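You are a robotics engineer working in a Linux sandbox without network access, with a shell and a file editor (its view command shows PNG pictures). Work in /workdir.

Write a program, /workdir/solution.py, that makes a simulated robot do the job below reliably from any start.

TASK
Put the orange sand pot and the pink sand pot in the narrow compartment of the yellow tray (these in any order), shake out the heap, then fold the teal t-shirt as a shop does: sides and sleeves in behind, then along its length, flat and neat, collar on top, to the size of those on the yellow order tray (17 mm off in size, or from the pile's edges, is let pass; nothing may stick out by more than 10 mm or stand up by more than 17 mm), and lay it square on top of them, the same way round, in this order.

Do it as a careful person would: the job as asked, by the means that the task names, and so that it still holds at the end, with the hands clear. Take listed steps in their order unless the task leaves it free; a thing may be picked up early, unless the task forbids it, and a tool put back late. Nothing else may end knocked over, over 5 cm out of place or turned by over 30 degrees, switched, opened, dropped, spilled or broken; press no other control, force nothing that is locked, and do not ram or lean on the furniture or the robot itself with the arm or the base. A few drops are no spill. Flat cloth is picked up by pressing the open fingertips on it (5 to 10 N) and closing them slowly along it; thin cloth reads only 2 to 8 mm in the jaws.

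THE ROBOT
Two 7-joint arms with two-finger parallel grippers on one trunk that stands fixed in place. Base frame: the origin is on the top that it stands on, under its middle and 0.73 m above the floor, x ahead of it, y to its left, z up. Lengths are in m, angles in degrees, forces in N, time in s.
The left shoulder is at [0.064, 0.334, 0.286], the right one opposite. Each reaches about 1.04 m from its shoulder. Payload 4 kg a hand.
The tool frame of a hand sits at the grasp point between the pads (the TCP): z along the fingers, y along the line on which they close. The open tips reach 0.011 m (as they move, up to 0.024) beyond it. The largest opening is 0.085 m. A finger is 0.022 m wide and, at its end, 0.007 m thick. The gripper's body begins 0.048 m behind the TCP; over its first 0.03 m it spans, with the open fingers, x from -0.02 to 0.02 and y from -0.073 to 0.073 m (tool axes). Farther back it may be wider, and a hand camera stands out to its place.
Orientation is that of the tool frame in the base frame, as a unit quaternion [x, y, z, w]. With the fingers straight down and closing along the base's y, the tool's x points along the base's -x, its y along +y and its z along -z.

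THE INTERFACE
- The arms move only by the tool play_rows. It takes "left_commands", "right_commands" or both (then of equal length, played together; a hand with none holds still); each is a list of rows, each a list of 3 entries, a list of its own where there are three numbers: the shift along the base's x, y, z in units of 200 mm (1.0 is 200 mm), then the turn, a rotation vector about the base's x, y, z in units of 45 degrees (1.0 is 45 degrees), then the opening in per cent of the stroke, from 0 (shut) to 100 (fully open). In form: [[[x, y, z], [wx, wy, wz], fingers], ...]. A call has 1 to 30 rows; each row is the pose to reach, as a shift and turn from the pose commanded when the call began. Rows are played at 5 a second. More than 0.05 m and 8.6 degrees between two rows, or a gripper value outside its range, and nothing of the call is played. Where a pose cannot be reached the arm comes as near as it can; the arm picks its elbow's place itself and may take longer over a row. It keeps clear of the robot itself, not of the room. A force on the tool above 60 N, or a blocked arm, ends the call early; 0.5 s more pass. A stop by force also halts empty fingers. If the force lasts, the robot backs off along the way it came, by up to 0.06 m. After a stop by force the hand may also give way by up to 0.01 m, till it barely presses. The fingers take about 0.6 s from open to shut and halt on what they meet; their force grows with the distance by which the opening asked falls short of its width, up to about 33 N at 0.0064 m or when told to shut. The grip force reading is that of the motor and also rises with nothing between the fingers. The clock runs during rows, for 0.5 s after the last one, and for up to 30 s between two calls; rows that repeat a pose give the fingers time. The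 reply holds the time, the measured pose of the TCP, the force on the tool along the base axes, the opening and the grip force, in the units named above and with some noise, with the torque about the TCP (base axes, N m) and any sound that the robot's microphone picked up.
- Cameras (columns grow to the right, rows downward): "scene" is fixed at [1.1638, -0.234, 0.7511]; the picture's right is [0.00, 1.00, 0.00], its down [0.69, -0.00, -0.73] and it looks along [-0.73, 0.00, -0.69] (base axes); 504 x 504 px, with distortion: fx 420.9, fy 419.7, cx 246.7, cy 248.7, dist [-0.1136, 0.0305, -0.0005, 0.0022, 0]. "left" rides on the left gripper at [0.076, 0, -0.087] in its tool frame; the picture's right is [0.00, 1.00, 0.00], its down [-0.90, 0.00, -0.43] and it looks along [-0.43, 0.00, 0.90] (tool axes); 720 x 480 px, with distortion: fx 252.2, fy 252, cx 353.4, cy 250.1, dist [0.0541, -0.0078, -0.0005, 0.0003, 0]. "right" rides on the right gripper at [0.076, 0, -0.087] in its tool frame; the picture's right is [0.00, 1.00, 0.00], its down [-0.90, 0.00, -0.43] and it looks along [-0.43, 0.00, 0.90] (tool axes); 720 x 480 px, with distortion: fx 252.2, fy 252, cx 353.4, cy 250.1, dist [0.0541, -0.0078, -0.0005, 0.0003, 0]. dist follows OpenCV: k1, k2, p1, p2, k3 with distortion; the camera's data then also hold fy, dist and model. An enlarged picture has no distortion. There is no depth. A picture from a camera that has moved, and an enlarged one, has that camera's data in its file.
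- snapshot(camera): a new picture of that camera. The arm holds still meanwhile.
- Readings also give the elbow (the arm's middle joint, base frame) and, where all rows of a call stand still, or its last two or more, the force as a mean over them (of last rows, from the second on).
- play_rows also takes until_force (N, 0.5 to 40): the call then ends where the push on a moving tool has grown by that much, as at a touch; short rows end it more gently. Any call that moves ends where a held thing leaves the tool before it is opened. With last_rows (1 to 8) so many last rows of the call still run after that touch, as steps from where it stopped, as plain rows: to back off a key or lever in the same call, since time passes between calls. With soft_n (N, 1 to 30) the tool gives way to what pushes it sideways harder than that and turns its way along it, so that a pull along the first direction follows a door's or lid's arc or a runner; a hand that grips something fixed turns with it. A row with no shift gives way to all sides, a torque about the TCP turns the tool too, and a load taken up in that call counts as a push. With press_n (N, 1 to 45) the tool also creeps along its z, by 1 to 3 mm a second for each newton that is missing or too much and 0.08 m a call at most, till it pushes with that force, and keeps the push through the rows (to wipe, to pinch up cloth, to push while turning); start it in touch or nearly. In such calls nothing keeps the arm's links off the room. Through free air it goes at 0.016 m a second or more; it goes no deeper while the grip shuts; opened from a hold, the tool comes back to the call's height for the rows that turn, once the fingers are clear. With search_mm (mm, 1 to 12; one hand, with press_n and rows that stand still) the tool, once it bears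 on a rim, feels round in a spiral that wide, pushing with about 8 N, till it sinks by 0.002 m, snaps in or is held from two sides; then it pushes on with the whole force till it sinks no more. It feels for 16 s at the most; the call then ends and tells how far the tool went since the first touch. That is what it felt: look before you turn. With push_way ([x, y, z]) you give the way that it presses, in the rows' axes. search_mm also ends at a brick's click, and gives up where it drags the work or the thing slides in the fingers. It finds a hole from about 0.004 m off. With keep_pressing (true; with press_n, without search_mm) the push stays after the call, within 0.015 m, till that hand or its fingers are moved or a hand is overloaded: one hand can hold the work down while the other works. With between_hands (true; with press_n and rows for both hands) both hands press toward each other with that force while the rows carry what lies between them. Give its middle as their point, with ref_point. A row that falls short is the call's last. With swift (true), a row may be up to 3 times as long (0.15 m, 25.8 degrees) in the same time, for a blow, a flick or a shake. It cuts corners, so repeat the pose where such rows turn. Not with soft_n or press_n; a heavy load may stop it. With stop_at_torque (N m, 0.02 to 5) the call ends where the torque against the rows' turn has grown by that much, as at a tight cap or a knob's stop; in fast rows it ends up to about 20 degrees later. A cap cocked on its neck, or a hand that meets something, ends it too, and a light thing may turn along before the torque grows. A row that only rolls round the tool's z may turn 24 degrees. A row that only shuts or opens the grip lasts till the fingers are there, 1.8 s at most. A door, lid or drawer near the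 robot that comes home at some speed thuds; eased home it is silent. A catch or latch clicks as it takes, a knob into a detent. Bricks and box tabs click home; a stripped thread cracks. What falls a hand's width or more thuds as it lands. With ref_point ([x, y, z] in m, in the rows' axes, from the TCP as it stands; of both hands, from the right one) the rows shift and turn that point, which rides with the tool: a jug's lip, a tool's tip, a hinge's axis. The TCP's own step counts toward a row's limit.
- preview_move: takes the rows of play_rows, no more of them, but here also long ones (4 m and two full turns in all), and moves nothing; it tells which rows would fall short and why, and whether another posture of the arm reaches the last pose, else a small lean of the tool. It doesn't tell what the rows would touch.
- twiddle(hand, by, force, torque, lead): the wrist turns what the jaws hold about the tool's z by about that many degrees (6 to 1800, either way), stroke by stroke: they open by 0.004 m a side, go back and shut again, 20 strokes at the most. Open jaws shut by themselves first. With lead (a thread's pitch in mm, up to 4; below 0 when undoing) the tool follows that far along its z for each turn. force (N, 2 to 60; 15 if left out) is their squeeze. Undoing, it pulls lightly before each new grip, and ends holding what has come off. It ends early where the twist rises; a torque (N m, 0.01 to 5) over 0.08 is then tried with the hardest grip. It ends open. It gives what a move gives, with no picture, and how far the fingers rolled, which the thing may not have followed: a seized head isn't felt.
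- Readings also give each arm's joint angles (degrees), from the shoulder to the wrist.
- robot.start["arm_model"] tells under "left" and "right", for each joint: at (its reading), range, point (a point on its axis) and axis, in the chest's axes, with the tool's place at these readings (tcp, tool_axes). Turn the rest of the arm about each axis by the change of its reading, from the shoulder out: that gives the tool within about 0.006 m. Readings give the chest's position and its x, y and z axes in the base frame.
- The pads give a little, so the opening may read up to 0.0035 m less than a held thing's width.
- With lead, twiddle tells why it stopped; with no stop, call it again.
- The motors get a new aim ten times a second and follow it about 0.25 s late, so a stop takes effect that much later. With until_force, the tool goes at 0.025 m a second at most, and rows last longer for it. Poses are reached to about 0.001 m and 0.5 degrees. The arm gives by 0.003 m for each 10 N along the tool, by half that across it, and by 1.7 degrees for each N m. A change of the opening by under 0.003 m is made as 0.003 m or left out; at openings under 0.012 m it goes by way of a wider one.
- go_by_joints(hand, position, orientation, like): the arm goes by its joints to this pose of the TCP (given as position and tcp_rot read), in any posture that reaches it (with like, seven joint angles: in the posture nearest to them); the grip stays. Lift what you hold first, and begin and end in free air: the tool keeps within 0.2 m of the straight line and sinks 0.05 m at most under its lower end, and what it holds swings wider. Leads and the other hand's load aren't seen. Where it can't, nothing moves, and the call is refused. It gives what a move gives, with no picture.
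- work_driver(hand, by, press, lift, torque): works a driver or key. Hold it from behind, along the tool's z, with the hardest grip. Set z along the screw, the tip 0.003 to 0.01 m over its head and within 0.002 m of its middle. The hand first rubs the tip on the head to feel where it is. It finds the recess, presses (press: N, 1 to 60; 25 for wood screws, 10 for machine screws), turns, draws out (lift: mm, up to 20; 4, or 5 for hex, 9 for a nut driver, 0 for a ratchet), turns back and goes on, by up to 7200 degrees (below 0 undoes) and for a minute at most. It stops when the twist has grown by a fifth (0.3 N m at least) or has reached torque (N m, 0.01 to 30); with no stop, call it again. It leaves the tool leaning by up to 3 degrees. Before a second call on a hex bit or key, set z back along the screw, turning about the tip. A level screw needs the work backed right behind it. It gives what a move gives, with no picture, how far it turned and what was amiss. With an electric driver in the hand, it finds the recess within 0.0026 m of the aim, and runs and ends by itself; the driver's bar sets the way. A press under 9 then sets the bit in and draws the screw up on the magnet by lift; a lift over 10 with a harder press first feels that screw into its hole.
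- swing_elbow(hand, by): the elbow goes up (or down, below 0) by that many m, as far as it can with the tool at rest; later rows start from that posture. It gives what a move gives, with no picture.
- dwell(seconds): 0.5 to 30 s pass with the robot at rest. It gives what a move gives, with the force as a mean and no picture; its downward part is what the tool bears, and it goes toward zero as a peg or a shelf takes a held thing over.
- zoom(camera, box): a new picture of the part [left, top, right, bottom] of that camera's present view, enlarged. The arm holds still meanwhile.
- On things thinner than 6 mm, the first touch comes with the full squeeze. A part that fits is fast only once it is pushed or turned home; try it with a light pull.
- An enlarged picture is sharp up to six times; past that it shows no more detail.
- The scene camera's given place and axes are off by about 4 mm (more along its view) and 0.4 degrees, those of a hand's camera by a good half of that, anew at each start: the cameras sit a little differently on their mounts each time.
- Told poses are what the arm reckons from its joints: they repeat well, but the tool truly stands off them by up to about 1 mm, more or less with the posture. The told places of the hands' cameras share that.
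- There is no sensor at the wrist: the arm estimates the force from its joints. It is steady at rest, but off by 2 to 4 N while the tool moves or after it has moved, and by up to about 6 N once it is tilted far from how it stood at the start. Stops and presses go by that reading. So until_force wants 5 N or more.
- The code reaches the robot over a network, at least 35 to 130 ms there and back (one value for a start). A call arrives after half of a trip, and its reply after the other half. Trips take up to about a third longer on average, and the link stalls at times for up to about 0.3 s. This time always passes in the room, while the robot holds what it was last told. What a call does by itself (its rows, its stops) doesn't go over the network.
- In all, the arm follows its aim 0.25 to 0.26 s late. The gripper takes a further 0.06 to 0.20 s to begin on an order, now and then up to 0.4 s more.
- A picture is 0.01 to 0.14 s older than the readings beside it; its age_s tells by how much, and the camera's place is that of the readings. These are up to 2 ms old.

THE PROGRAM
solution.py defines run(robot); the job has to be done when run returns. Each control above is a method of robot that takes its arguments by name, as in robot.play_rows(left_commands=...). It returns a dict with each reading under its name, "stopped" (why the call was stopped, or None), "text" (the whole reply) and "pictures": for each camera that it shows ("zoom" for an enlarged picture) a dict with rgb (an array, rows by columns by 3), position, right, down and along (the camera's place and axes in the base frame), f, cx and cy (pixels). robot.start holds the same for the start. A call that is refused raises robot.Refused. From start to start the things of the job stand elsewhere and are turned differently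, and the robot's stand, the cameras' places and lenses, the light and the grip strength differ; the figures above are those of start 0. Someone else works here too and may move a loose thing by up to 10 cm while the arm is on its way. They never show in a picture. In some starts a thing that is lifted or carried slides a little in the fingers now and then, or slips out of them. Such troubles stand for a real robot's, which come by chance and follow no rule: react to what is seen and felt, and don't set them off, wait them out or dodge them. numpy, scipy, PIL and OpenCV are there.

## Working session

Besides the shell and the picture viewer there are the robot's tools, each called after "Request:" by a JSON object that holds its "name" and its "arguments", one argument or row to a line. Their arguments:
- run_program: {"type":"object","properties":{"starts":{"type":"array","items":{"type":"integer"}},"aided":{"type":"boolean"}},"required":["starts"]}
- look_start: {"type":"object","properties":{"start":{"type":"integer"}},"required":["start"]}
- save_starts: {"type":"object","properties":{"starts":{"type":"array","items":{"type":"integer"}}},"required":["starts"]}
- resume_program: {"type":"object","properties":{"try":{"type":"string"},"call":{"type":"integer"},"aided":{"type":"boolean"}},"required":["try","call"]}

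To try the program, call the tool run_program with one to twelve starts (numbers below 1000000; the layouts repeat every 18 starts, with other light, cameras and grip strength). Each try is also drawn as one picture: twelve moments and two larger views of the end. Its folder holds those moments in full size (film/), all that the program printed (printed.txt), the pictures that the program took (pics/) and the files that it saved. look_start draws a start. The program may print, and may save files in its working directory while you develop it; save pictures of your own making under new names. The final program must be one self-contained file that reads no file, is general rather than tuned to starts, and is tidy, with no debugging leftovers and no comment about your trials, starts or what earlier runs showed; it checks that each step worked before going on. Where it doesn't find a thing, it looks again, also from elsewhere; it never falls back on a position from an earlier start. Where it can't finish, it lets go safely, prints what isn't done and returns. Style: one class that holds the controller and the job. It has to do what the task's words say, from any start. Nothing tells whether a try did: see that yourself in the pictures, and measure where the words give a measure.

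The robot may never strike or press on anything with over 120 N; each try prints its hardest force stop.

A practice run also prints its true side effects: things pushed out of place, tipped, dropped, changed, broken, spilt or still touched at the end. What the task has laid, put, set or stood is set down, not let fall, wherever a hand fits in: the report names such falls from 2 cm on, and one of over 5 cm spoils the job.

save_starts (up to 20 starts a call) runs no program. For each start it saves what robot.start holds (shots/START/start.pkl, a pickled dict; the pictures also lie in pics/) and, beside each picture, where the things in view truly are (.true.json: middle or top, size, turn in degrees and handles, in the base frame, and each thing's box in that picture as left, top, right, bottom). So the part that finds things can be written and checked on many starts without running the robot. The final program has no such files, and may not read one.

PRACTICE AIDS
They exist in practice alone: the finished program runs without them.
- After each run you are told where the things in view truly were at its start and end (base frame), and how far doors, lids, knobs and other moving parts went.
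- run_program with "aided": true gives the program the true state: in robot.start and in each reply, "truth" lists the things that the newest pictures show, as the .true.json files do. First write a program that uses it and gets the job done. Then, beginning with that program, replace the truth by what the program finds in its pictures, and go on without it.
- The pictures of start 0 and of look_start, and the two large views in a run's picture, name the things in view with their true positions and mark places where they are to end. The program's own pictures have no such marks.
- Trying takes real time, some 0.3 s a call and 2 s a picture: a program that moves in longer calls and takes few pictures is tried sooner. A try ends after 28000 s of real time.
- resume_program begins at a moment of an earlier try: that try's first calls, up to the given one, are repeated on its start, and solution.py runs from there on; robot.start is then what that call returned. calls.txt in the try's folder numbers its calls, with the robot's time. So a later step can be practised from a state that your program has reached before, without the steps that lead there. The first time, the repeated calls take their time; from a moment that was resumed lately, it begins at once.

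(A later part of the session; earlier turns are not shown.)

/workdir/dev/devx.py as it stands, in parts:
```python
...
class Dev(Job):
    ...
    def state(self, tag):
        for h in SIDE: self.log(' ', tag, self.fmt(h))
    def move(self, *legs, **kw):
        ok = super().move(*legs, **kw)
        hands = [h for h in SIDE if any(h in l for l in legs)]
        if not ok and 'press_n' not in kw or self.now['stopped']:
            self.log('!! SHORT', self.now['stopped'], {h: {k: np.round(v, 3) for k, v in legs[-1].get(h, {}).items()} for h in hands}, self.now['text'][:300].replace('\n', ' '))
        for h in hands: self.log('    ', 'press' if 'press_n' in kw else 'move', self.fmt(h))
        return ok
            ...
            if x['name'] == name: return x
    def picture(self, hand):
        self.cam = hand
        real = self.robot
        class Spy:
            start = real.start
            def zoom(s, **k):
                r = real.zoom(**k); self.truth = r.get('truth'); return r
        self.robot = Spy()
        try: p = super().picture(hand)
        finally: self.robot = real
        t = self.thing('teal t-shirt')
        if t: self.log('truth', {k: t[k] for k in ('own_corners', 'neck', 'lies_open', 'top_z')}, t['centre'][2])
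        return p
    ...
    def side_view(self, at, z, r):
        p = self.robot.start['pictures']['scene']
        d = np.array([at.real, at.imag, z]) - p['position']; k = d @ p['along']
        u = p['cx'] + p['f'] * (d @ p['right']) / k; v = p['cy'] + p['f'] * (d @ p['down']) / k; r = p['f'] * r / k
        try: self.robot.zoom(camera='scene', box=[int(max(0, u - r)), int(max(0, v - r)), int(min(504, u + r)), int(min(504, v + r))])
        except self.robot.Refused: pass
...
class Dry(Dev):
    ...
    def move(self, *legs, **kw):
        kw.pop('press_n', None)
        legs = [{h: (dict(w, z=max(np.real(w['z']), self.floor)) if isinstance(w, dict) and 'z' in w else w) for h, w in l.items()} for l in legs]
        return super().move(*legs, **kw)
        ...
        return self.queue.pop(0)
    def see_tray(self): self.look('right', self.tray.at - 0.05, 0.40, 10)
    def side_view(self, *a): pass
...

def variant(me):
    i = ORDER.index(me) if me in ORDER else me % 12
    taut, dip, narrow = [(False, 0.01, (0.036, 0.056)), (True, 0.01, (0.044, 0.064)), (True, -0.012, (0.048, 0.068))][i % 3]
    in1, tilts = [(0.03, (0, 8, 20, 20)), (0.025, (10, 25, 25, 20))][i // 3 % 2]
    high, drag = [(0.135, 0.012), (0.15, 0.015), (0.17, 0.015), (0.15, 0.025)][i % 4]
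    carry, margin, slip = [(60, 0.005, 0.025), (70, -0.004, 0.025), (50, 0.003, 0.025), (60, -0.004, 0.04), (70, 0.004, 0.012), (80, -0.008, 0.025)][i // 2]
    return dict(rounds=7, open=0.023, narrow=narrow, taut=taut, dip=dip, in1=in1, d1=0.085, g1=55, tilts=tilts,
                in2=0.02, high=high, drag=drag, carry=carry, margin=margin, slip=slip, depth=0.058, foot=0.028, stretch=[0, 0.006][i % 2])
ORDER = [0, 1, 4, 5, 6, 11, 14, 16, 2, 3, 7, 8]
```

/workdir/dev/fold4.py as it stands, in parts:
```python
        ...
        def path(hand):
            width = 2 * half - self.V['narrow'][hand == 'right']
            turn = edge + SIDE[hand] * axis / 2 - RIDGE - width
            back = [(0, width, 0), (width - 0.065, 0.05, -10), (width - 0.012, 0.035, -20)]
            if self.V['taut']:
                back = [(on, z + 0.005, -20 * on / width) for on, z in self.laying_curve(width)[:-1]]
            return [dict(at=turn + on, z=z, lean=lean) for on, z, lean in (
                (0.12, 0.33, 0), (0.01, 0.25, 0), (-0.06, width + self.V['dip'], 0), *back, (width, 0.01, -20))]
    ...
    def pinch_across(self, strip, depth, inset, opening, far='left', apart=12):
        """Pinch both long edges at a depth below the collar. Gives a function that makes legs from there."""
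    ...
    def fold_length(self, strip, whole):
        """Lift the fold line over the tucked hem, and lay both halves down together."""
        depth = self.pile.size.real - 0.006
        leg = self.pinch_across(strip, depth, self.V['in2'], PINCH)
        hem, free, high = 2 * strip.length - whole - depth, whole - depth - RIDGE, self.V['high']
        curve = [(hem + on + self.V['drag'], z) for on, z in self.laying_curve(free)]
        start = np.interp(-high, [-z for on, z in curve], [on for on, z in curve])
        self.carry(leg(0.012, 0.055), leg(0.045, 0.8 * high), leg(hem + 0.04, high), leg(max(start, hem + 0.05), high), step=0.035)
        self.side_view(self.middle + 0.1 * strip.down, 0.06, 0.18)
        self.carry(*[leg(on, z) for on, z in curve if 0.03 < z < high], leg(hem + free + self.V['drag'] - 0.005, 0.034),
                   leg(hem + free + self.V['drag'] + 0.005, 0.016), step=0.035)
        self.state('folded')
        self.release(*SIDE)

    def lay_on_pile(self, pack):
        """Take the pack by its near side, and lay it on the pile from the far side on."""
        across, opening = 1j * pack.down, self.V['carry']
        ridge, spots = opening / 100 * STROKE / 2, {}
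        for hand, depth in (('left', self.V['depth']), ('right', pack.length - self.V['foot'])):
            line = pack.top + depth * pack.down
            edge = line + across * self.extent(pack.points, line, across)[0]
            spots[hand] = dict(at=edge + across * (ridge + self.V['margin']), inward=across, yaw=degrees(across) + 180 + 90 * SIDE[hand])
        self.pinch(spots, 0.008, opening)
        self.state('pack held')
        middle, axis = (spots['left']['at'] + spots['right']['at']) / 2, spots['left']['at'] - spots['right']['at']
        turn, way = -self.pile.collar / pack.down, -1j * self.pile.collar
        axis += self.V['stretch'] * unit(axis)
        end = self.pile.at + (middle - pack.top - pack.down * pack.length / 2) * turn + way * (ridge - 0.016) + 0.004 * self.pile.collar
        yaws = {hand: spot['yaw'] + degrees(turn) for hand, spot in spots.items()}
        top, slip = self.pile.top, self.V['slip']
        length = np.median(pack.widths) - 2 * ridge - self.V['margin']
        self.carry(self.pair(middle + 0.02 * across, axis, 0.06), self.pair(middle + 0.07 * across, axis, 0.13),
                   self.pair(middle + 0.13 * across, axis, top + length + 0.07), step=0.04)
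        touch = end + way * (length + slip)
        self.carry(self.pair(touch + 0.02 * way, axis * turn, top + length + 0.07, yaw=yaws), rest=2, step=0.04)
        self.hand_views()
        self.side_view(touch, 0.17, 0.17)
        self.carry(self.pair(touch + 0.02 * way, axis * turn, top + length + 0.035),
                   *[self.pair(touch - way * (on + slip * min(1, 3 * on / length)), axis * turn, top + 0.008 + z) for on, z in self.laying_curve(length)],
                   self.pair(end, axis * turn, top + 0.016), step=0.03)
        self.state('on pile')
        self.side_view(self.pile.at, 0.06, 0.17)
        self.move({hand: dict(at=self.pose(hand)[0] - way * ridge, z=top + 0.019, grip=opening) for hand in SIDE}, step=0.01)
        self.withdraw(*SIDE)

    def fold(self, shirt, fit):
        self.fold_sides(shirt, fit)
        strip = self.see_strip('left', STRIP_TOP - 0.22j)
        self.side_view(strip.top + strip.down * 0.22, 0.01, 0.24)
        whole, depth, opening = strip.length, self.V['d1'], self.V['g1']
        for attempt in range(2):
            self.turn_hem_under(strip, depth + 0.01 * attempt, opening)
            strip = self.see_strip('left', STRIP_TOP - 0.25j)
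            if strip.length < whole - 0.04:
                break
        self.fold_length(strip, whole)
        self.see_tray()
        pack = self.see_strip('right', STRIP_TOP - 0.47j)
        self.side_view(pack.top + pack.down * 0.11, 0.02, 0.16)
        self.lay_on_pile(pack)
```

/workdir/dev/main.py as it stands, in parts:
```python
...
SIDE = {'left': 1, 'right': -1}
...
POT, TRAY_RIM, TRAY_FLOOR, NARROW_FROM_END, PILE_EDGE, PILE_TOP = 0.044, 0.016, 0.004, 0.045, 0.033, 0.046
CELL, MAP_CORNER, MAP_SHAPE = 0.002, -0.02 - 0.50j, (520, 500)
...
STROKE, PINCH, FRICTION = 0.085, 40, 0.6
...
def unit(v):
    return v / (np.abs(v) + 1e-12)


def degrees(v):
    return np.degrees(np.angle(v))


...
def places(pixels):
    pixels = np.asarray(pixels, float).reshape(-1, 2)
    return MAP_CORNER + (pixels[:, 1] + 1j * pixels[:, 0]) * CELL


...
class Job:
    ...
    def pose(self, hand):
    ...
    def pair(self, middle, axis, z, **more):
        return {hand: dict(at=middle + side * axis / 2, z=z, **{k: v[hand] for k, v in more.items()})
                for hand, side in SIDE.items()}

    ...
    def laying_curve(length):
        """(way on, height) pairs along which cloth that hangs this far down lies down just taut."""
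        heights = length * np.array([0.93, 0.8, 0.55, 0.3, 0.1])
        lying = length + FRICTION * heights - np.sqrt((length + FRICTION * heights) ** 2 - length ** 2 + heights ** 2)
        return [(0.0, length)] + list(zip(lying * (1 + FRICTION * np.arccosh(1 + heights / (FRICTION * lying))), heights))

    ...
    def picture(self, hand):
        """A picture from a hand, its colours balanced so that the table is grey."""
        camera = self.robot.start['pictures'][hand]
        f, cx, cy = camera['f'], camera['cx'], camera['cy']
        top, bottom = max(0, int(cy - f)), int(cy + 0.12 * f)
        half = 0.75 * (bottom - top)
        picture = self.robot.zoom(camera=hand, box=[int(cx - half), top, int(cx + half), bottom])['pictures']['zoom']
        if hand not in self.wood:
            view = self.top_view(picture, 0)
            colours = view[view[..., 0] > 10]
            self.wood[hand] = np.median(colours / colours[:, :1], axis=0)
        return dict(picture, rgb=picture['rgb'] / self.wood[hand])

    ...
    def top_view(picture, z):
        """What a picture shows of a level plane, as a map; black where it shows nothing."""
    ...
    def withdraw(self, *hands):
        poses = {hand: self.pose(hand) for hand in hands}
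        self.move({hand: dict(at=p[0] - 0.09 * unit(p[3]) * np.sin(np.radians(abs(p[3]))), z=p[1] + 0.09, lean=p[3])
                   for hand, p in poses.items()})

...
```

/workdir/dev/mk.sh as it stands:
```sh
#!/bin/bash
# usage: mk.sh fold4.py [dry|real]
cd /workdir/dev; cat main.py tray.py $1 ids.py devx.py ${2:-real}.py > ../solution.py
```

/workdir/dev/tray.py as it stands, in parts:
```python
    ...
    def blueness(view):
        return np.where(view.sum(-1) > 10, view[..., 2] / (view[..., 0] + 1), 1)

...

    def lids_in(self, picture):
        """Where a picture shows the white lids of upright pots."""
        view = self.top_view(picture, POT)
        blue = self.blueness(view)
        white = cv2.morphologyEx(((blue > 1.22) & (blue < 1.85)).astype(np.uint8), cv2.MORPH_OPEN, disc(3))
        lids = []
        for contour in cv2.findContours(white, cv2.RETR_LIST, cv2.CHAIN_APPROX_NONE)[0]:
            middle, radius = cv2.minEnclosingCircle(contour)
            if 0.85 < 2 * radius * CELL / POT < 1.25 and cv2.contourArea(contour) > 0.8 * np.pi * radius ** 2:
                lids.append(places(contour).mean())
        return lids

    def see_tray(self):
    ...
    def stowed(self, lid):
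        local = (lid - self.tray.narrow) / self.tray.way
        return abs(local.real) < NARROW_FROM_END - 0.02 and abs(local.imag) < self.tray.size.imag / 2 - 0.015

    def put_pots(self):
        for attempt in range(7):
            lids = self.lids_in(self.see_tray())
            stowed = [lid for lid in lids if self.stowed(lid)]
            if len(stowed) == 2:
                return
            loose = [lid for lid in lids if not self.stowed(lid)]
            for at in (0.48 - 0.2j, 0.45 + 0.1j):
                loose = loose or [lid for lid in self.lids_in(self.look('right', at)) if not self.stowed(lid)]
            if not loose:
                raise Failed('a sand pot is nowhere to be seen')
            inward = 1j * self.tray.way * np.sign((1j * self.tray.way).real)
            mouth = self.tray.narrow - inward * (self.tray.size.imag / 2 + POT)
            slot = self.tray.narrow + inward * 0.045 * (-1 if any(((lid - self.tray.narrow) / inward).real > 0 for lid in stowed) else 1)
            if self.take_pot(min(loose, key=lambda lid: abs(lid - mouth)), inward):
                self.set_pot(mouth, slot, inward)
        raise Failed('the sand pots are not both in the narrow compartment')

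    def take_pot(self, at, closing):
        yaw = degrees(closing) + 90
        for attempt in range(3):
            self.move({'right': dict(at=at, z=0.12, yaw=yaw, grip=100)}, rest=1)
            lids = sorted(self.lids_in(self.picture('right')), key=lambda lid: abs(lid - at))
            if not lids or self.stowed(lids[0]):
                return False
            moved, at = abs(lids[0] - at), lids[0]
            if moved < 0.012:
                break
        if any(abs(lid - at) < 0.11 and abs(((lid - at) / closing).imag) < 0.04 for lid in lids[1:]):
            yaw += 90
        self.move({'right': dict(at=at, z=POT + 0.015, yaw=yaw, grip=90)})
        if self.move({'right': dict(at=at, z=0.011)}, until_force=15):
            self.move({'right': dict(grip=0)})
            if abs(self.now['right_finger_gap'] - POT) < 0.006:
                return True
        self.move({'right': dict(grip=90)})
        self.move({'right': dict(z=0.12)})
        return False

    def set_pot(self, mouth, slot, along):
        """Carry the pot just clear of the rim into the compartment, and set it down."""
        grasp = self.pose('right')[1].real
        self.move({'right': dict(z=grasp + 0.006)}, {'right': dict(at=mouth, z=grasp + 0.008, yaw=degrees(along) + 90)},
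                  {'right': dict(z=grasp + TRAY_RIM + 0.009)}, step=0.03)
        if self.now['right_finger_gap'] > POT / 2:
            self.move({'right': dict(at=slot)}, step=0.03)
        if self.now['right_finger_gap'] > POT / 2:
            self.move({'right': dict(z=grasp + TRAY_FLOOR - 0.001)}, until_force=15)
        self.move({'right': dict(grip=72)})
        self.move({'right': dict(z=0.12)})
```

View /tmp/m.png

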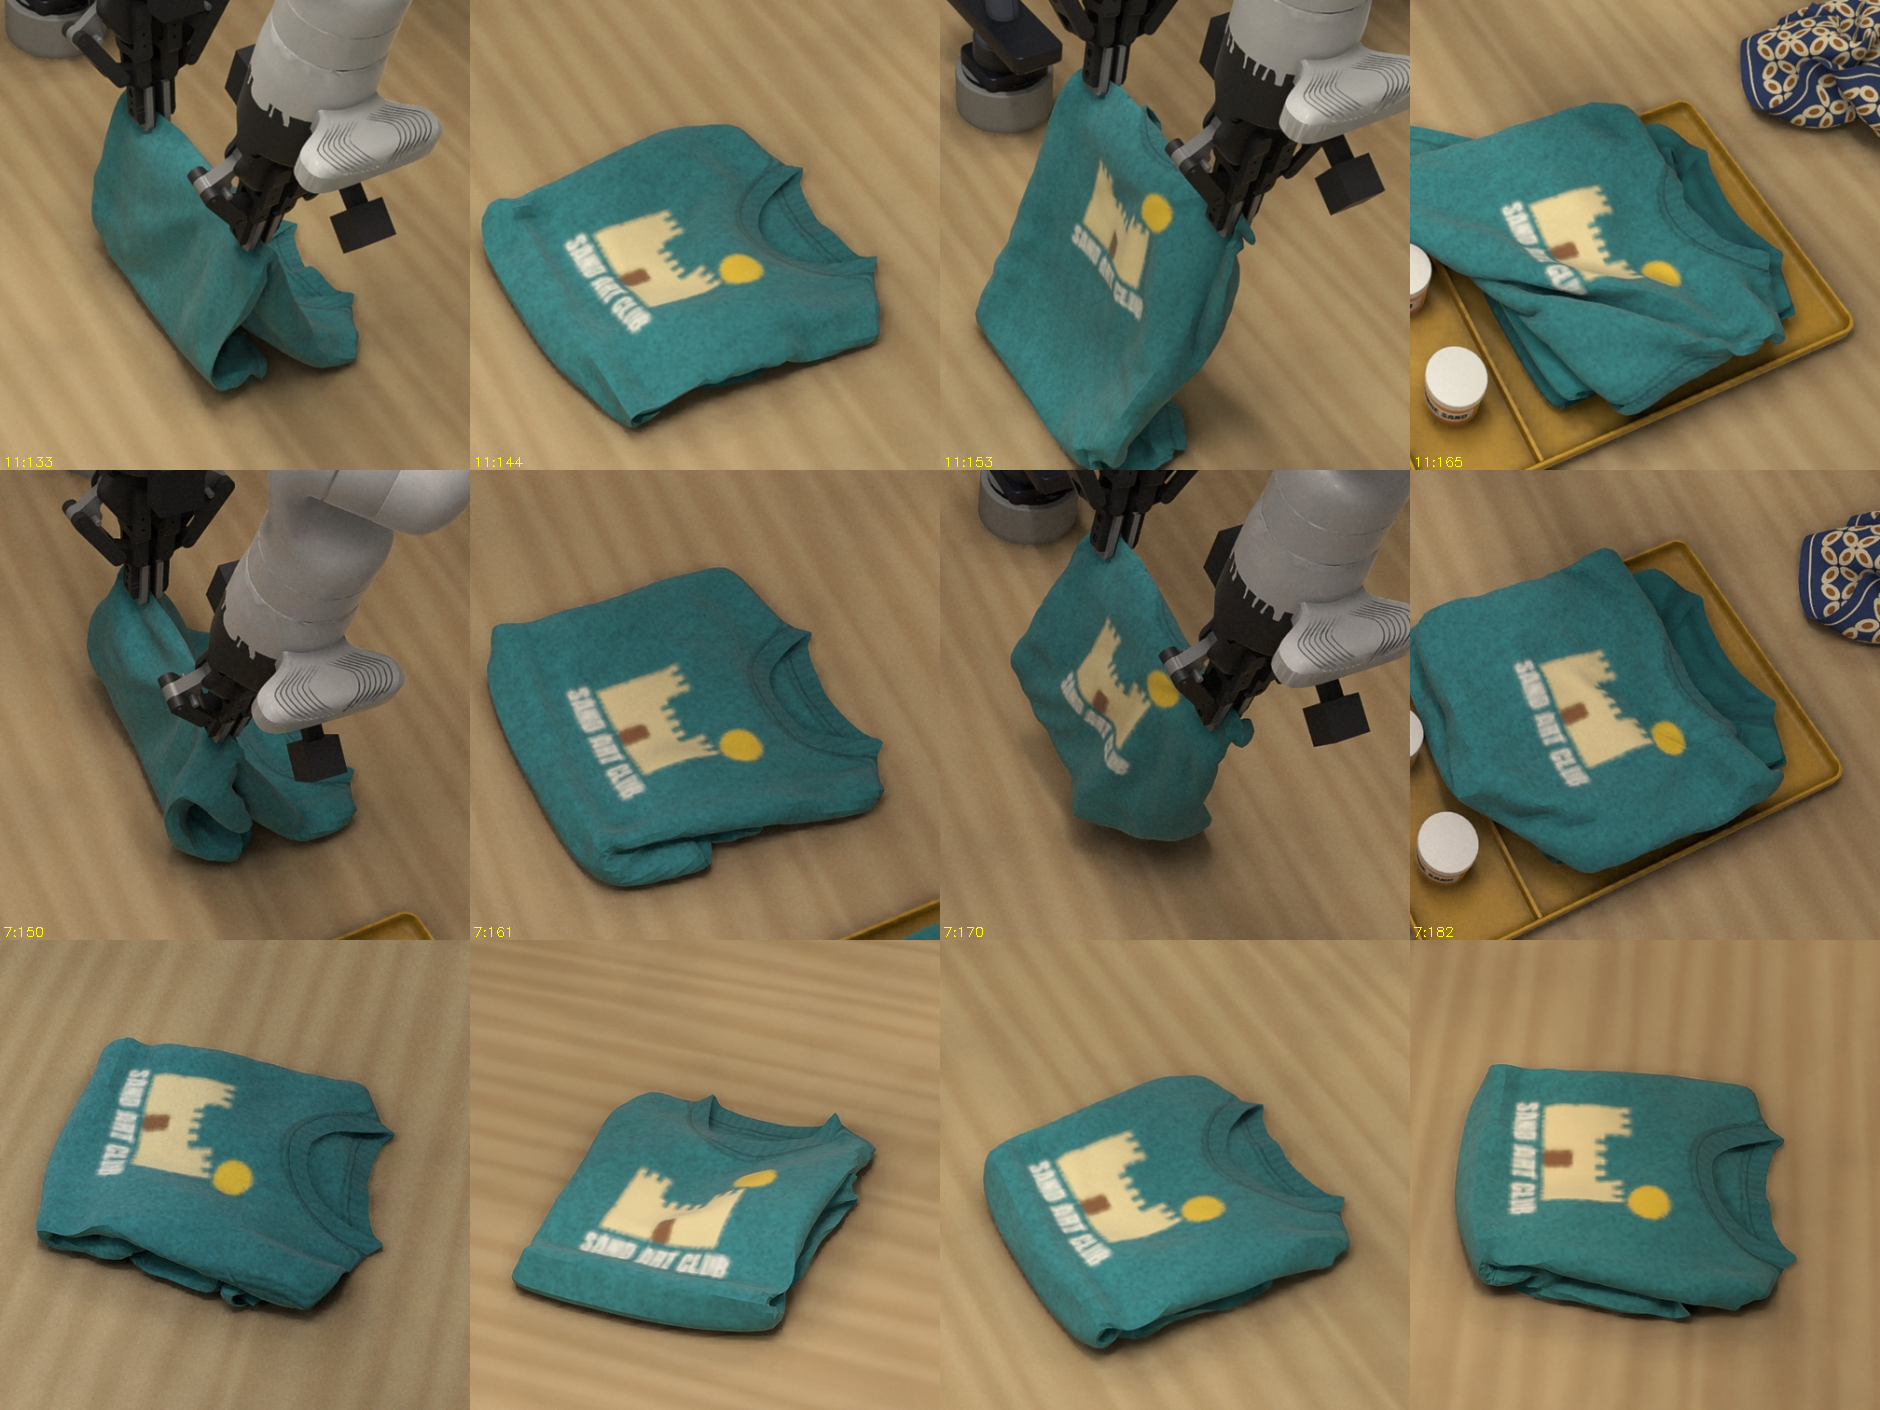

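```bash
cd /workdir/dev; cp tray.py tray_014.py; cp main.py main_014.py; python3 - <<'E'
s=open('tray.py').read()
a=s.index("    def lids_in"); b=s.index("    def see_tray")
s=s[:a]+'''    def lids_in(self, picture):
        """Where a picture shows the white lids of upright pots."""
        view = self.top_view(picture, POT)
        blue = self.blueness(view)
        white = ((blue > 1.22) & (blue < 1.85) & (view[..., 0] > 0.45 * np.median(view[..., 0][view[..., 0] > 10]))).astype(np.float32)
        radius = np.hypot(*np.mgrid[-16:17, -16:17]) * CELL / (POT / 2)
        core, lid, round_it = (cv2.filter2D(white, -1, part / part.sum())
                               for part in (radius < 0.85, radius < 1.1, (radius > 1.2) & (radius < 1.45)))
        count, patches = cv2.connectedComponents(((core > 0.93) & (round_it < 0.4)).astype(np.uint8))
        return [places(cv2.minMaxLoc((lid - 0.5 * round_it) * (patches == k))[3])[0] for k in range(1, count)]

'''+s[b:]
s=s.replace("for attempt in range(7):","for attempt in range(10):")
s=s.replace("for at in (0.48 - 0.2j, 0.45 + 0.1j):","for at in (0.48 - 0.2j, 0.5 - 0.36j, 0.45 + 0.1j):")
a=s.index("    def take_pot"); b=s.index("    def set_pot")
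s=s[:a]+'''    def take_pot(self, at, closing):
        """Come down round a pot in steps, making sure after each that it still stands there."""
        yaw = degrees(closing) + 90
        for z, leeway in ((0.12, 0.05), (POT + 0.012, 0.01), (0.011, 0.008)):
            self.move({'right': dict(at=at, z=z, yaw=yaw, grip=90)}, **(dict(until_force=7) if z < POT else dict(rest=1)))
            if self.now['stopped']:
                break
            lids = sorted(self.lids_in(self.picture('right', 0.6)), key=lambda lid: abs(lid - at))
            if not lids or abs(lids[0] - at) > leeway or self.stowed(lids[0]):
                break
            at = lids[0]
            if z > 0.1 and any(abs(lid - at) < 0.11 and abs(((lid - at) / closing).imag) < 0.04 for lid in lids[1:]):
                yaw += 90
        else:
            self.move({'right': dict(grip=0)})
            if abs(self.now['right_finger_gap'] - POT) < 0.006:
                return True
            self.move({'right': dict(grip=90)})
        self.move({'right': dict(z=0.12)})
        return False

'''+s[b:]
open('tray.py','w').write(s)
s=open('main.py').read()
s=s.replace('''    def picture(self, hand):
        """A picture from a hand, its colours balanced so that the table is grey."""''','''    def picture(self, hand, down=0.12):
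        """A picture from a hand, its colours balanced so that the table is grey. More down shows the fingers."""''')
s=s.replace("top, bottom = max(0, int(cy - f)), int(cy + 0.12 * f)","top, bottom = max(0, int(cy + (down - 1.12) * f)), int(cy + down * f)")
open('main.py','w').write(s)
s=open('devx.py').read()
s=s.replace("def picture(self, hand):","def picture(self, hand, *a):").replace("super().picture(hand)","super().picture(hand, *a)")
open('devx.py','w').write(s)
E
cat main.py tray.py > /tmp/new.py; cat main_014.py tray_014.py > /tmp/old.py; cat > tl.py <<'E'
import sys,glob,json,cv2,numpy as np; sys.path.insert(0,'/tmp')
import new,old
errs=[]
for D in sorted(glob.glob('/workdir/runs/01[234]_start*')):
    fs=[f for f in sorted(glob.glob(D+'/pics/*_zoom.png'))][:5]
    wood=None
    for f in fs:
        c={k:np.array(v) if isinstance(v,list) else v for k,v in json.load(open(f[:-3]+'json')).items()}
        c['rgb']=cv2.imread(f)[...,::-1]
        if wood is None:
            v=new.Job.top_view(c,0); col=v[v[...,0]>10]; wood=np.median(col/col[:,:1],0)
        c['rgb']=c['rgb']/wood
        N=new.Job.__new__(new.Job).lids_in(c); O=old.Job.__new__(old.Job).lids_in(c)
        if len(N)!=len(O): print(f[14:],np.round(N,3),np.round(O,3))
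        else: errs+=[min(abs(n-o) for o in O) for n in N]
print(len(errs),np.percentile(errs,[50,90,100]))
E
python3 tl.py
```

```text
012_start0/pics/009_zoom.png [0.496-0.392j 0.52 -0.276j 0.606-0.394j] [0.519-0.275j]
012_start11/pics/009_zoom.png [0.514-0.264j 0.6  -0.39j ] [0.516-0.264j]
012_start14/pics/018_zoom.png [0.462-0.202j 0.512-0.144j] [0.513-0.142j]
012_start14/pics/035_zoom.png [0.464-0.202j 0.766-0.296j] [0.767-0.295j]
012_start16/pics/009_zoom.png [0.448-0.396j 0.5  -0.286j 0.596-0.402j] [0.502-0.284j]
012_start2/pics/009_zoom.png [0.47 -0.392j 0.508-0.278j 0.608-0.39j ] [0.509-0.277j]
012_start8/pics/009_zoom.png [0.43 -0.4j   0.524-0.284j 0.626-0.392j] [0.526-0.282j]
013_start0/pics/009_zoom.png [0.494-0.394j 0.52 -0.276j 0.606-0.394j] [0.519-0.275j]
013_start11/pics/009_zoom.png [0.518-0.264j 0.6  -0.39j ] [0.516-0.264j]
013_start16/pics/009_zoom.png [0.398-0.392j 0.5  -0.284j 0.602-0.4j  ] [0.502-0.284j]
013_start2/pics/009_zoom.png [0.474-0.392j 0.508-0.278j 0.606-0.388j] [0.51-0.276j]
013_start8/pics/009_zoom.png [0.43 -0.398j 0.524-0.284j 0.624-0.394j] [0.525-0.283j]
014_start0/pics/009_zoom.png [0.498-0.392j 0.52 -0.276j 0.604-0.392j] [0.519-0.275j]
014_start0/pics/019_zoom.png [0.502-0.352j 0.506-0.154j] [0.506-0.153j]
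014_start0/pics/035_zoom.png [0.502-0.352j 0.772-0.298j] [0.774-0.297j]
014_start11/pics/009_zoom.png [0.518-0.264j 0.6  -0.388j] [0.516-0.264j]
014_start16/pics/009_zoom.png [0.398-0.392j 0.5  -0.284j 0.602-0.4j  ] [0.502-0.284j]
014_start2/pics/009_zoom.png [0.472-0.392j 0.508-0.278j 0.61 -0.392j] [0.51-0.276j]
014_start2/pics/020_zoom.png [0.48 -0.188j 0.522-0.15j ] [0.522-0.149j]
014_start2/pics/036_zoom.png [0.482-0.188j 0.776-0.272j] [0.778-0.271j]
014_start8/pics/009_zoom.png [0.43 -0.398j 0.524-0.284j 0.624-0.394j] [0.525-0.283j]
261 [0.00148661 0.00208661 0.00293409]
```

```bash
cd /workdir/runs; python3 - <<'E'
import cv2,numpy as np
fs=['012_start14/pics/018_zoom.png','014_start2/pics/020_zoom.png','014_start0/pics/019_zoom.png']
cv2.imwrite('/tmp/m.png',np.hstack([cv2.resize(cv2.imread(f),(540,360)) for f in fs]))
E
```

```text
(no output)
```

View /tmp/m.png

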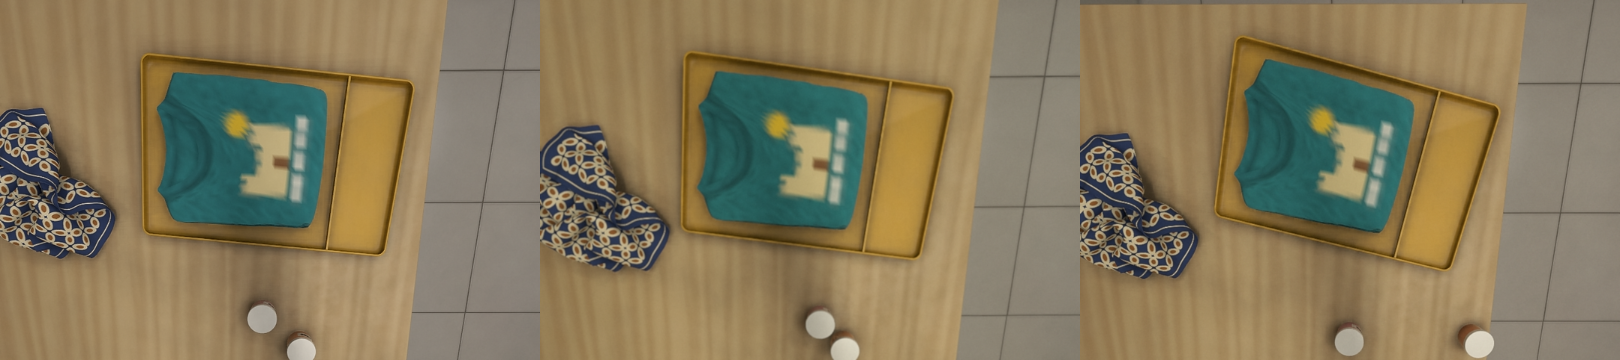

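```bash
cd /workdir/dev; python3 - <<'E'
s=open('tray.py').read()
a=s.index("    def lids_in"); b=s.index("    def see_tray")
s=s[:a]+'''    def lids_in(self, picture):
        """Where a picture shows the white lids of upright pots."""
        view = self.top_view(picture, POT)
        blue, seen = self.blueness(view), view[..., 0] > 10
        white = (blue > 1.22) & (blue < 1.85) & (view[..., 0] > 0.45 * np.median(view[..., 0][seen]))
        radius = np.hypot(*np.mgrid[-16:17, -16:17]) * CELL / (POT / 2)
        core, lid, round_it = (cv2.filter2D(mask.astype(np.float32), -1, part / part.sum()) for mask, part in (
            (white, radius < 0.85), (white, radius < 1.1), (white | ~seen, (radius > 1.2) & (radius < 1.45))))
        count, patches = cv2.connectedComponents(((core > 0.93) & (round_it < 0.4)).astype(np.uint8))
        fits = [(lid - 0.5 * round_it) * (patches == k) for k in range(1, count)]
        return [places(np.argwhere(fit > fit.max() - 0.04)[:, ::-1]).mean() for fit in fits]

'''+s[b:]
s=s.replace('''            if z > 0.1 and any(abs(lid - at) < 0.11 and abs(((lid - at) / closing).imag) < 0.04 for lid in lids[1:]):
                yaw += 90
''','''            if z > 0.1 and len(lids) > 1 and abs(lids[1] - at) < 0.11 and not self.stowed(lids[1]):
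                yaw = (degrees(lids[1] - at) - 45) % 180 + 45
''')
open('tray.py','w').write(s)

s=open('fold4.py').read()
a=s.index("    def lay_on_pile"); b=s.index("    def fold(self")
s=s[:a]+'''    def lay_on_pile(self, pack):
        """Take the pack by collar end and hem together, and lay it on the pile from its fold on."""
        depth, opening, way, top = self.V['depth'], self.V['carry'], self.pile.collar, self.pile.top
        ridge, turn = opening / 100 * STROKE / 2, -way / pack.down
        leg = self.pinch_across(pack, depth, self.V['in3'], opening, 'right', 10)
        self.state('pack held')
        middle, axis = self.middle, self.axis + self.V['stretch'] * unit(self.axis)
        length, slip = pack.length - depth - ridge, self.V['slip']
        end = self.pile.at + (middle - pack.top - pack.down * pack.length / 2) * turn - way * ridge
        touch, across = end - way * (length + slip), -1j * way

        def over(at, z, tilt=0):
            return self.pair(at, axis * turn, top + z, yaw={'left': degrees(way) - 90, 'right': degrees(way) + 90},
                             lean={'left': 27 * across + tilt * way, 'right': 3 * across + tilt * way})
        high = length + 0.045
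        self.carry(leg(0.01, 0.05), leg(0.045, 0.11), leg(0.1, top + high), step=0.04)
        self.side_view(middle + 0.1 * pack.down, 0.13, 0.16)
        self.carry(over(touch - 0.02 * way, high), rest=2, step=0.04)
        self.side_view(touch, 0.13, 0.16)
        self.carry(*[over(touch + way * (on + slip * min(1, 3 * on / length)), 0.012 + z, self.V['tilt'] * on / length) for on, z in self.laying_curve(length)[:-1]],
                   over(end, 0.026, self.V['tilt']), over(end, self.V['low']), step=0.03)
        self.state('on pile')
        self.side_view(self.pile.at, 0.06, 0.17)
        poses = {hand: self.pose(hand) for hand in SIDE}
        self.move({hand: dict(at=p[0] + way * ridge * self.V['push'], z=p[1] + self.V['rise'], lean=p[3], grip=opening) for hand, p in poses.items()}, step=0.006)
        self.state('opened')
        self.withdraw(*SIDE)

'''+s[b:]
s=s.replace("depth = self.pile.size.real - 0.006","depth = self.pile.size.real - self.V['cut']")
open('fold5.py','w').write(s)

s=open('devx.py').read()
a=s.index("def variant"); b=s.index("ORDER = ")
s=s[:a]+'''def variant(me):
    i = ORDER.index(me) if me in ORDER else me % 12
    narrow = [(0.048, 0.068), (0.058, 0.074)][i % 2]
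    high, drag, cut = [(0.135, 0.02, 0.008), (0.145, 0.025, 0.008), (0.14, 0.025, 0.014)][i % 3]
    depth, carry, in3 = [(0.06, 60, 0.022), (0.068, 80, 0.022), (0.062, 45, 0.022), (0.07, 65, 0.028)][i // 3]
    tilt, low, rise = [(0, 0.012, 0.0), (15, 0.012, 0.0), (15, 0.016, 0.003), (0, 0.009, 0.0)][(i + i // 4) % 4]
    return dict(rounds=10, open=0.024, narrow=narrow, taut=True, dip=-0.012, in1=0.025, d1=0.085, g1=55, tilts=(10, 25, 25, 20),
                in2=0.02, high=high, drag=drag, cut=cut, carry=carry, depth=depth, in3=in3, slip=0.02, stretch=[0, 0.006][i // 2 % 2], tilt=tilt, low=low, rise=rise, push=1.0)
'''+s[b:]
open('devx.py','w').write(s)
E
cat main.py tray.py > /tmp/new.py; python3 tl.py;  ./mk.sh fold5.py dry; python3 t5.py 0 1 4 6 7 8 | grep -v "'wall'\|] strip\|] pass" | cut -c1-250 | tail -40; ./mk.sh fold5.py; cat mock.py | sed -n 1,80p
```

```text
012_start14/pics/018_zoom.png [0.464-0.201j 0.513-0.142j] [0.513-0.142j]
012_start14/pics/035_zoom.png [0.465-0.202j 0.767-0.295j] [0.767-0.295j]
014_start0/pics/019_zoom.png [0.508-0.152j 0.507-0.348j] [0.506-0.153j]
014_start0/pics/035_zoom.png [0.507-0.348j 0.774-0.297j] [0.774-0.297j]
014_start2/pics/020_zoom.png [0.482-0.187j 0.522-0.149j] [0.522-0.149j]
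014_start2/pics/036_zoom.png [0.483-0.187j 0.778-0.271j] [0.778-0.271j]
276 [0.00029483 0.00055882 0.00158263]
done
164.00000000000003 108
===== 1
  !! 78 ['see_shirt', 'look'] {'q7right': (array([ 0.4  , -0.34 ,  0.224]), -170)}
  !! 104 ['lay_on_pile', 'carry'] {'arms': (0.004, (15, 9), array([ 0.57, -0.25,  0.33]), array([ 0.76, -0.29,  0.34]))}
  !! 105 ['lay_on_pile', 'carry'] {'arms': (-0.007, (15, 10), array([ 0.58, -0.21,  0.29]), array([ 0.77, -0.24,  0.3 ]))}
done
162.80000000000004 108
===== 4
  !! 78 ['see_shirt', 'look'] {'q7right': (array([ 0.4  , -0.34 ,  0.224]), -170)}
  !! 104 ['lay_on_pile', 'carry'] {'arms': (-0.005, (15, 9), array([ 0.59, -0.25,  0.32]), array([ 0.78, -0.26,  0.34]))}
  !! 105 ['lay_on_pile', 'carry'] {'arms': (-0.029, (15, 10), array([ 0.6 , -0.18,  0.27]), array([ 0.79, -0.18,  0.28]))}
  !! 106 ['fold', 'lay_on_pile'] {'arms': (0.014, (15, 11), array([ 0.6 , -0.08,  0.16]), array([ 0.78, -0.08,  0.17]))}
  !! 107 ['lay_on_pile', 'withdraw'] {'arms': (0.017, (15, 11), array([ 0.59, -0.06,  0.2 ]), array([ 0.77, -0.06,  0.2 ]))}
done
164.20000000000005 108
===== 6
  !! 78 ['see_shirt', 'look'] {'q7right': (array([ 0.4  , -0.34 ,  0.224]), -170)}
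  !! 104 ['lay_on_pile', 'carry'] {'arms': (0.009, (15, 10), array([ 0.63, -0.24,  0.3 ]), array([ 0.81, -0.26,  0.32]))}
  !! 105 ['lay_on_pile', 'carry'] {'arms': (-0.011, (15, 11), array([ 0.65, -0.13,  0.19]), array([ 0.81, -0.14,  0.2 ]))}
  !! 106 ['fold', 'lay_on_pile'] {'arms': (0.009, (15, 11), array([ 0.65, -0.09,  0.16]), array([ 0.81, -0.1 ,  0.16]))}
  !! 107 ['lay_on_pile', 'withdraw'] {'arms': (0.017, (15, 12), array([ 0.63, -0.06,  0.19]), array([ 0.79, -0.07,  0.19]))}
done
164.00000000000006 108
===== 7
  !! 78 ['see_shirt', 'look'] {'q7right': (array([ 0.4  , -0.34 ,  0.224]), -170)}
  !! 104 ['lay_on_pile', 'carry'] {'arms': (-0.018, (15, 7), array([ 0.56, -0.27,  0.31]), array([ 0.75, -0.28,  0.33]))}
  !! 105 ['lay_on_pile', 'carry'] {'arms': (-0.037, (15, 9), array([ 0.56, -0.23,  0.28]), array([ 0.75, -0.23,  0.29]))}
  !! 106 ['fold', 'lay_on_pile'] {'arms': (0.021, (15, 10), array([ 0.56, -0.11,  0.16]), array([ 0.75, -0.1 ,  0.17]))}
  !! 107 ['lay_on_pile', 'withdraw'] {'arms': (0.018, (15, 9), array([ 0.52, -0.09,  0.25]), array([ 0.73, -0.08,  0.26]))}
done
162.20000000000002 108
===== 8
  !! 78 ['see_shirt', 'look'] {'q7right': (array([ 0.4  , -0.34 ,  0.224]), -170)}
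  !! 104 ['lay_on_pile', 'carry'] {'arms': (0.012, (15, 9), array([ 0.61, -0.27,  0.3 ]), array([ 0.79, -0.29,  0.33]))}
  !! 105 ['lay_on_pile', 'carry'] {'arms': (-0.013, (15, 10), array([ 0.62, -0.18,  0.23]), array([ 0.79, -0.18,  0.24]))}
  !! 106 ['fold', 'lay_on_pile'] {'arms': (0.002, (15, 11), array([ 0.62, -0.12,  0.16]), array([ 0.79, -0.12,  0.17]))}
  !! 107 ['lay_on_pile', 'withdraw'] {'arms': (0.001, (15, 10), array([ 0.58, -0.1 ,  0.25]), array([ 0.76, -0.1 ,  0.26]))}
done
163.8 108
import numpy as np, pickle, json
from scipy.spatial.transform import Rotation as Rot
class Refused(Exception): pass
SH = {'left': np.array([0.064, 0.334, 0.286]), 'right': np.array([0.064, -0.334, 0.286])}
def margins(h, p, r):
    z = r.apply([0, 0, 1]); w = p - 0.3095 * z - SH[h]; d = np.linalg.norm(w)
    if not 0.15 < d < 0.733: return d, 180, 0, w + SH[h], SH[h]
    u = w / d; up = np.array([0, 0, 1.0]) - u * u[2]; up /= np.linalg.norm(up)
    a = (0.421 ** 2 - 0.314 ** 2 + d * d) / (2 * d); e = a * u + np.sqrt(0.421 ** 2 - a * a) * up
    f = w - e; n = np.cross(up, u); x = r.apply([1, 0, 0])
    ref = -np.cross(n, z); q7 = np.degrees(np.arctan2(x @ np.cross(z, ref), x @ ref))
    return d, np.degrees(np.arccos(f @ z / 0.314)), q7, w + SH[h], e + SH[h]
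def balls(h, p, r):
    d, q6, q7, w, e = margins(h, p, r)
    B = [(SH[h] + (e - SH[h]) * t, 0.05) for t in np.linspace(0, 1, 8)] + [(e + (w - e) * t, 0.045) for t in np.linspace(0, 1, 8)]
    B += [(p + r.apply([0, 0, -k]), 0.043) for k in np.linspace(0.09, 0.3, 7)] + [(p + r.apply([0.076, 0, -0.087]), 0.022), (p + r.apply([0.05, 0, -0.17]), 0.03)]
    B += [(p + r.apply([0, k, -0.06]), 0.02) for k in (-0.045, 0, 0.045)] + [(SH[h] * [1, 1, k], 0.05) for k in (0.1, 0.4, 0.7)]
    return np.array([b[0] for b in B]), np.array([b[1] for b in B])
class Mock:
    Refused = Refused
    def __init__(s, i):
        s.start = pickle.load(open(f'/workdir/shots/{i}/start.pkl', 'rb'))
        s.start['truth'] = json.load(open(f'/workdir/shots/{i}/pics/000_scene.true.json'))['things']
        s.st = dict(s.start); s.n = 0
    def reply(s):
        s.n += 1
        return dict(s.st, stopped=None)
    def go_by_joints(s, hand, position, orientation, like=None):
        s.st[hand + '_position'] = position; s.st[hand + '_tcp_rot'] = orientation; return s.reply()
    def play_rows(s, left_commands=None, right_commands=None, **kw):
        import traceback
        who = [f.name for f in traceback.extract_stack() if f.name not in ('move', 'play_rows', '<module>', 'run')][-2:]
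        tr = {}; warn = {}
        if left_commands and right_commands: assert len(left_commands) == len(right_commands)
        for h, rows in (('left', left_commands), ('right', right_commands)):
            if not rows: continue
            assert 1 <= len(rows) <= 30
            json.dumps(rows)
            p0 = np.array(s.st[h + '_position']); r0 = Rot.from_quat(s.st[h + '_tcp_rot']); pp, rr = p0, r0
            m = 3 if kw.get('swift') else 1
            tr[h] = []
            for d, w, g in rows:
                p = p0 + 0.2 * np.array(d); r = Rot.from_rotvec(np.radians(45 * np.array(w))) * r0
                assert np.linalg.norm(p - pp) <= 0.05 * m and np.degrees((r * rr.inv()).magnitude()) <= 8.6 * m and 0 <= g <= 100, (h, p - pp, np.degrees((r * rr.inv()).magnitude()))
                pp, rr = p, r; tr[h].append((p, r))
                dd, q6, q7, w, e = margins(h, p, r)
                if not (0.247 < dd < 0.728 and q6 < 114): warn['reach' + h] = (p.round(3), round(dd, 3), round(q6))
                if abs(q7) > 168: warn['q7' + h] = (p.round(3), round(q7))
                if h == 'left' and max(e[1], w[1]) > 0.40: warn['wall'] = (p.round(3), e.round(2), w.round(2))
            s.st[h + '_position'] = pp.tolist(); s.st[h + '_tcp_rot'] = rr.as_quat().tolist(); s.st[h + '_finger_gap'] = max(0.004, g * 0.00085)
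            n = len(rows)
        worst = 0.025
        for k in range(n):
            (a, ra), (b, rb) = [balls(h, *(tr[h][k] if h in tr else (np.array(s.st[h + '_position']), Rot.from_quat(s.st[h + '_tcp_rot'])))) for h in ('left', 'right')]
            D = np.linalg.norm(a[:, None] - b, axis=-1) - ra[:, None] - rb
            if D.min() < worst: worst = D.min(); warn['arms'] = (round(float(worst), 3), tuple(int(v) for v in np.unravel_index(D.argmin(), D.shape)), a[16].round(2), b[16].round(2))
        if warn: print('  !!', s.n, who, warn)
        s.st['t'] += 0.2 * n + 0.6
        return s.reply()
    def snapshot(s, camera): return s.reply()
    def dwell(s, seconds): return s.reply()
    def zoom(s, camera, box):
        r = s.reply(); r['pictures'] = {'zoom': s.start['pictures'][camera]}; return r
```

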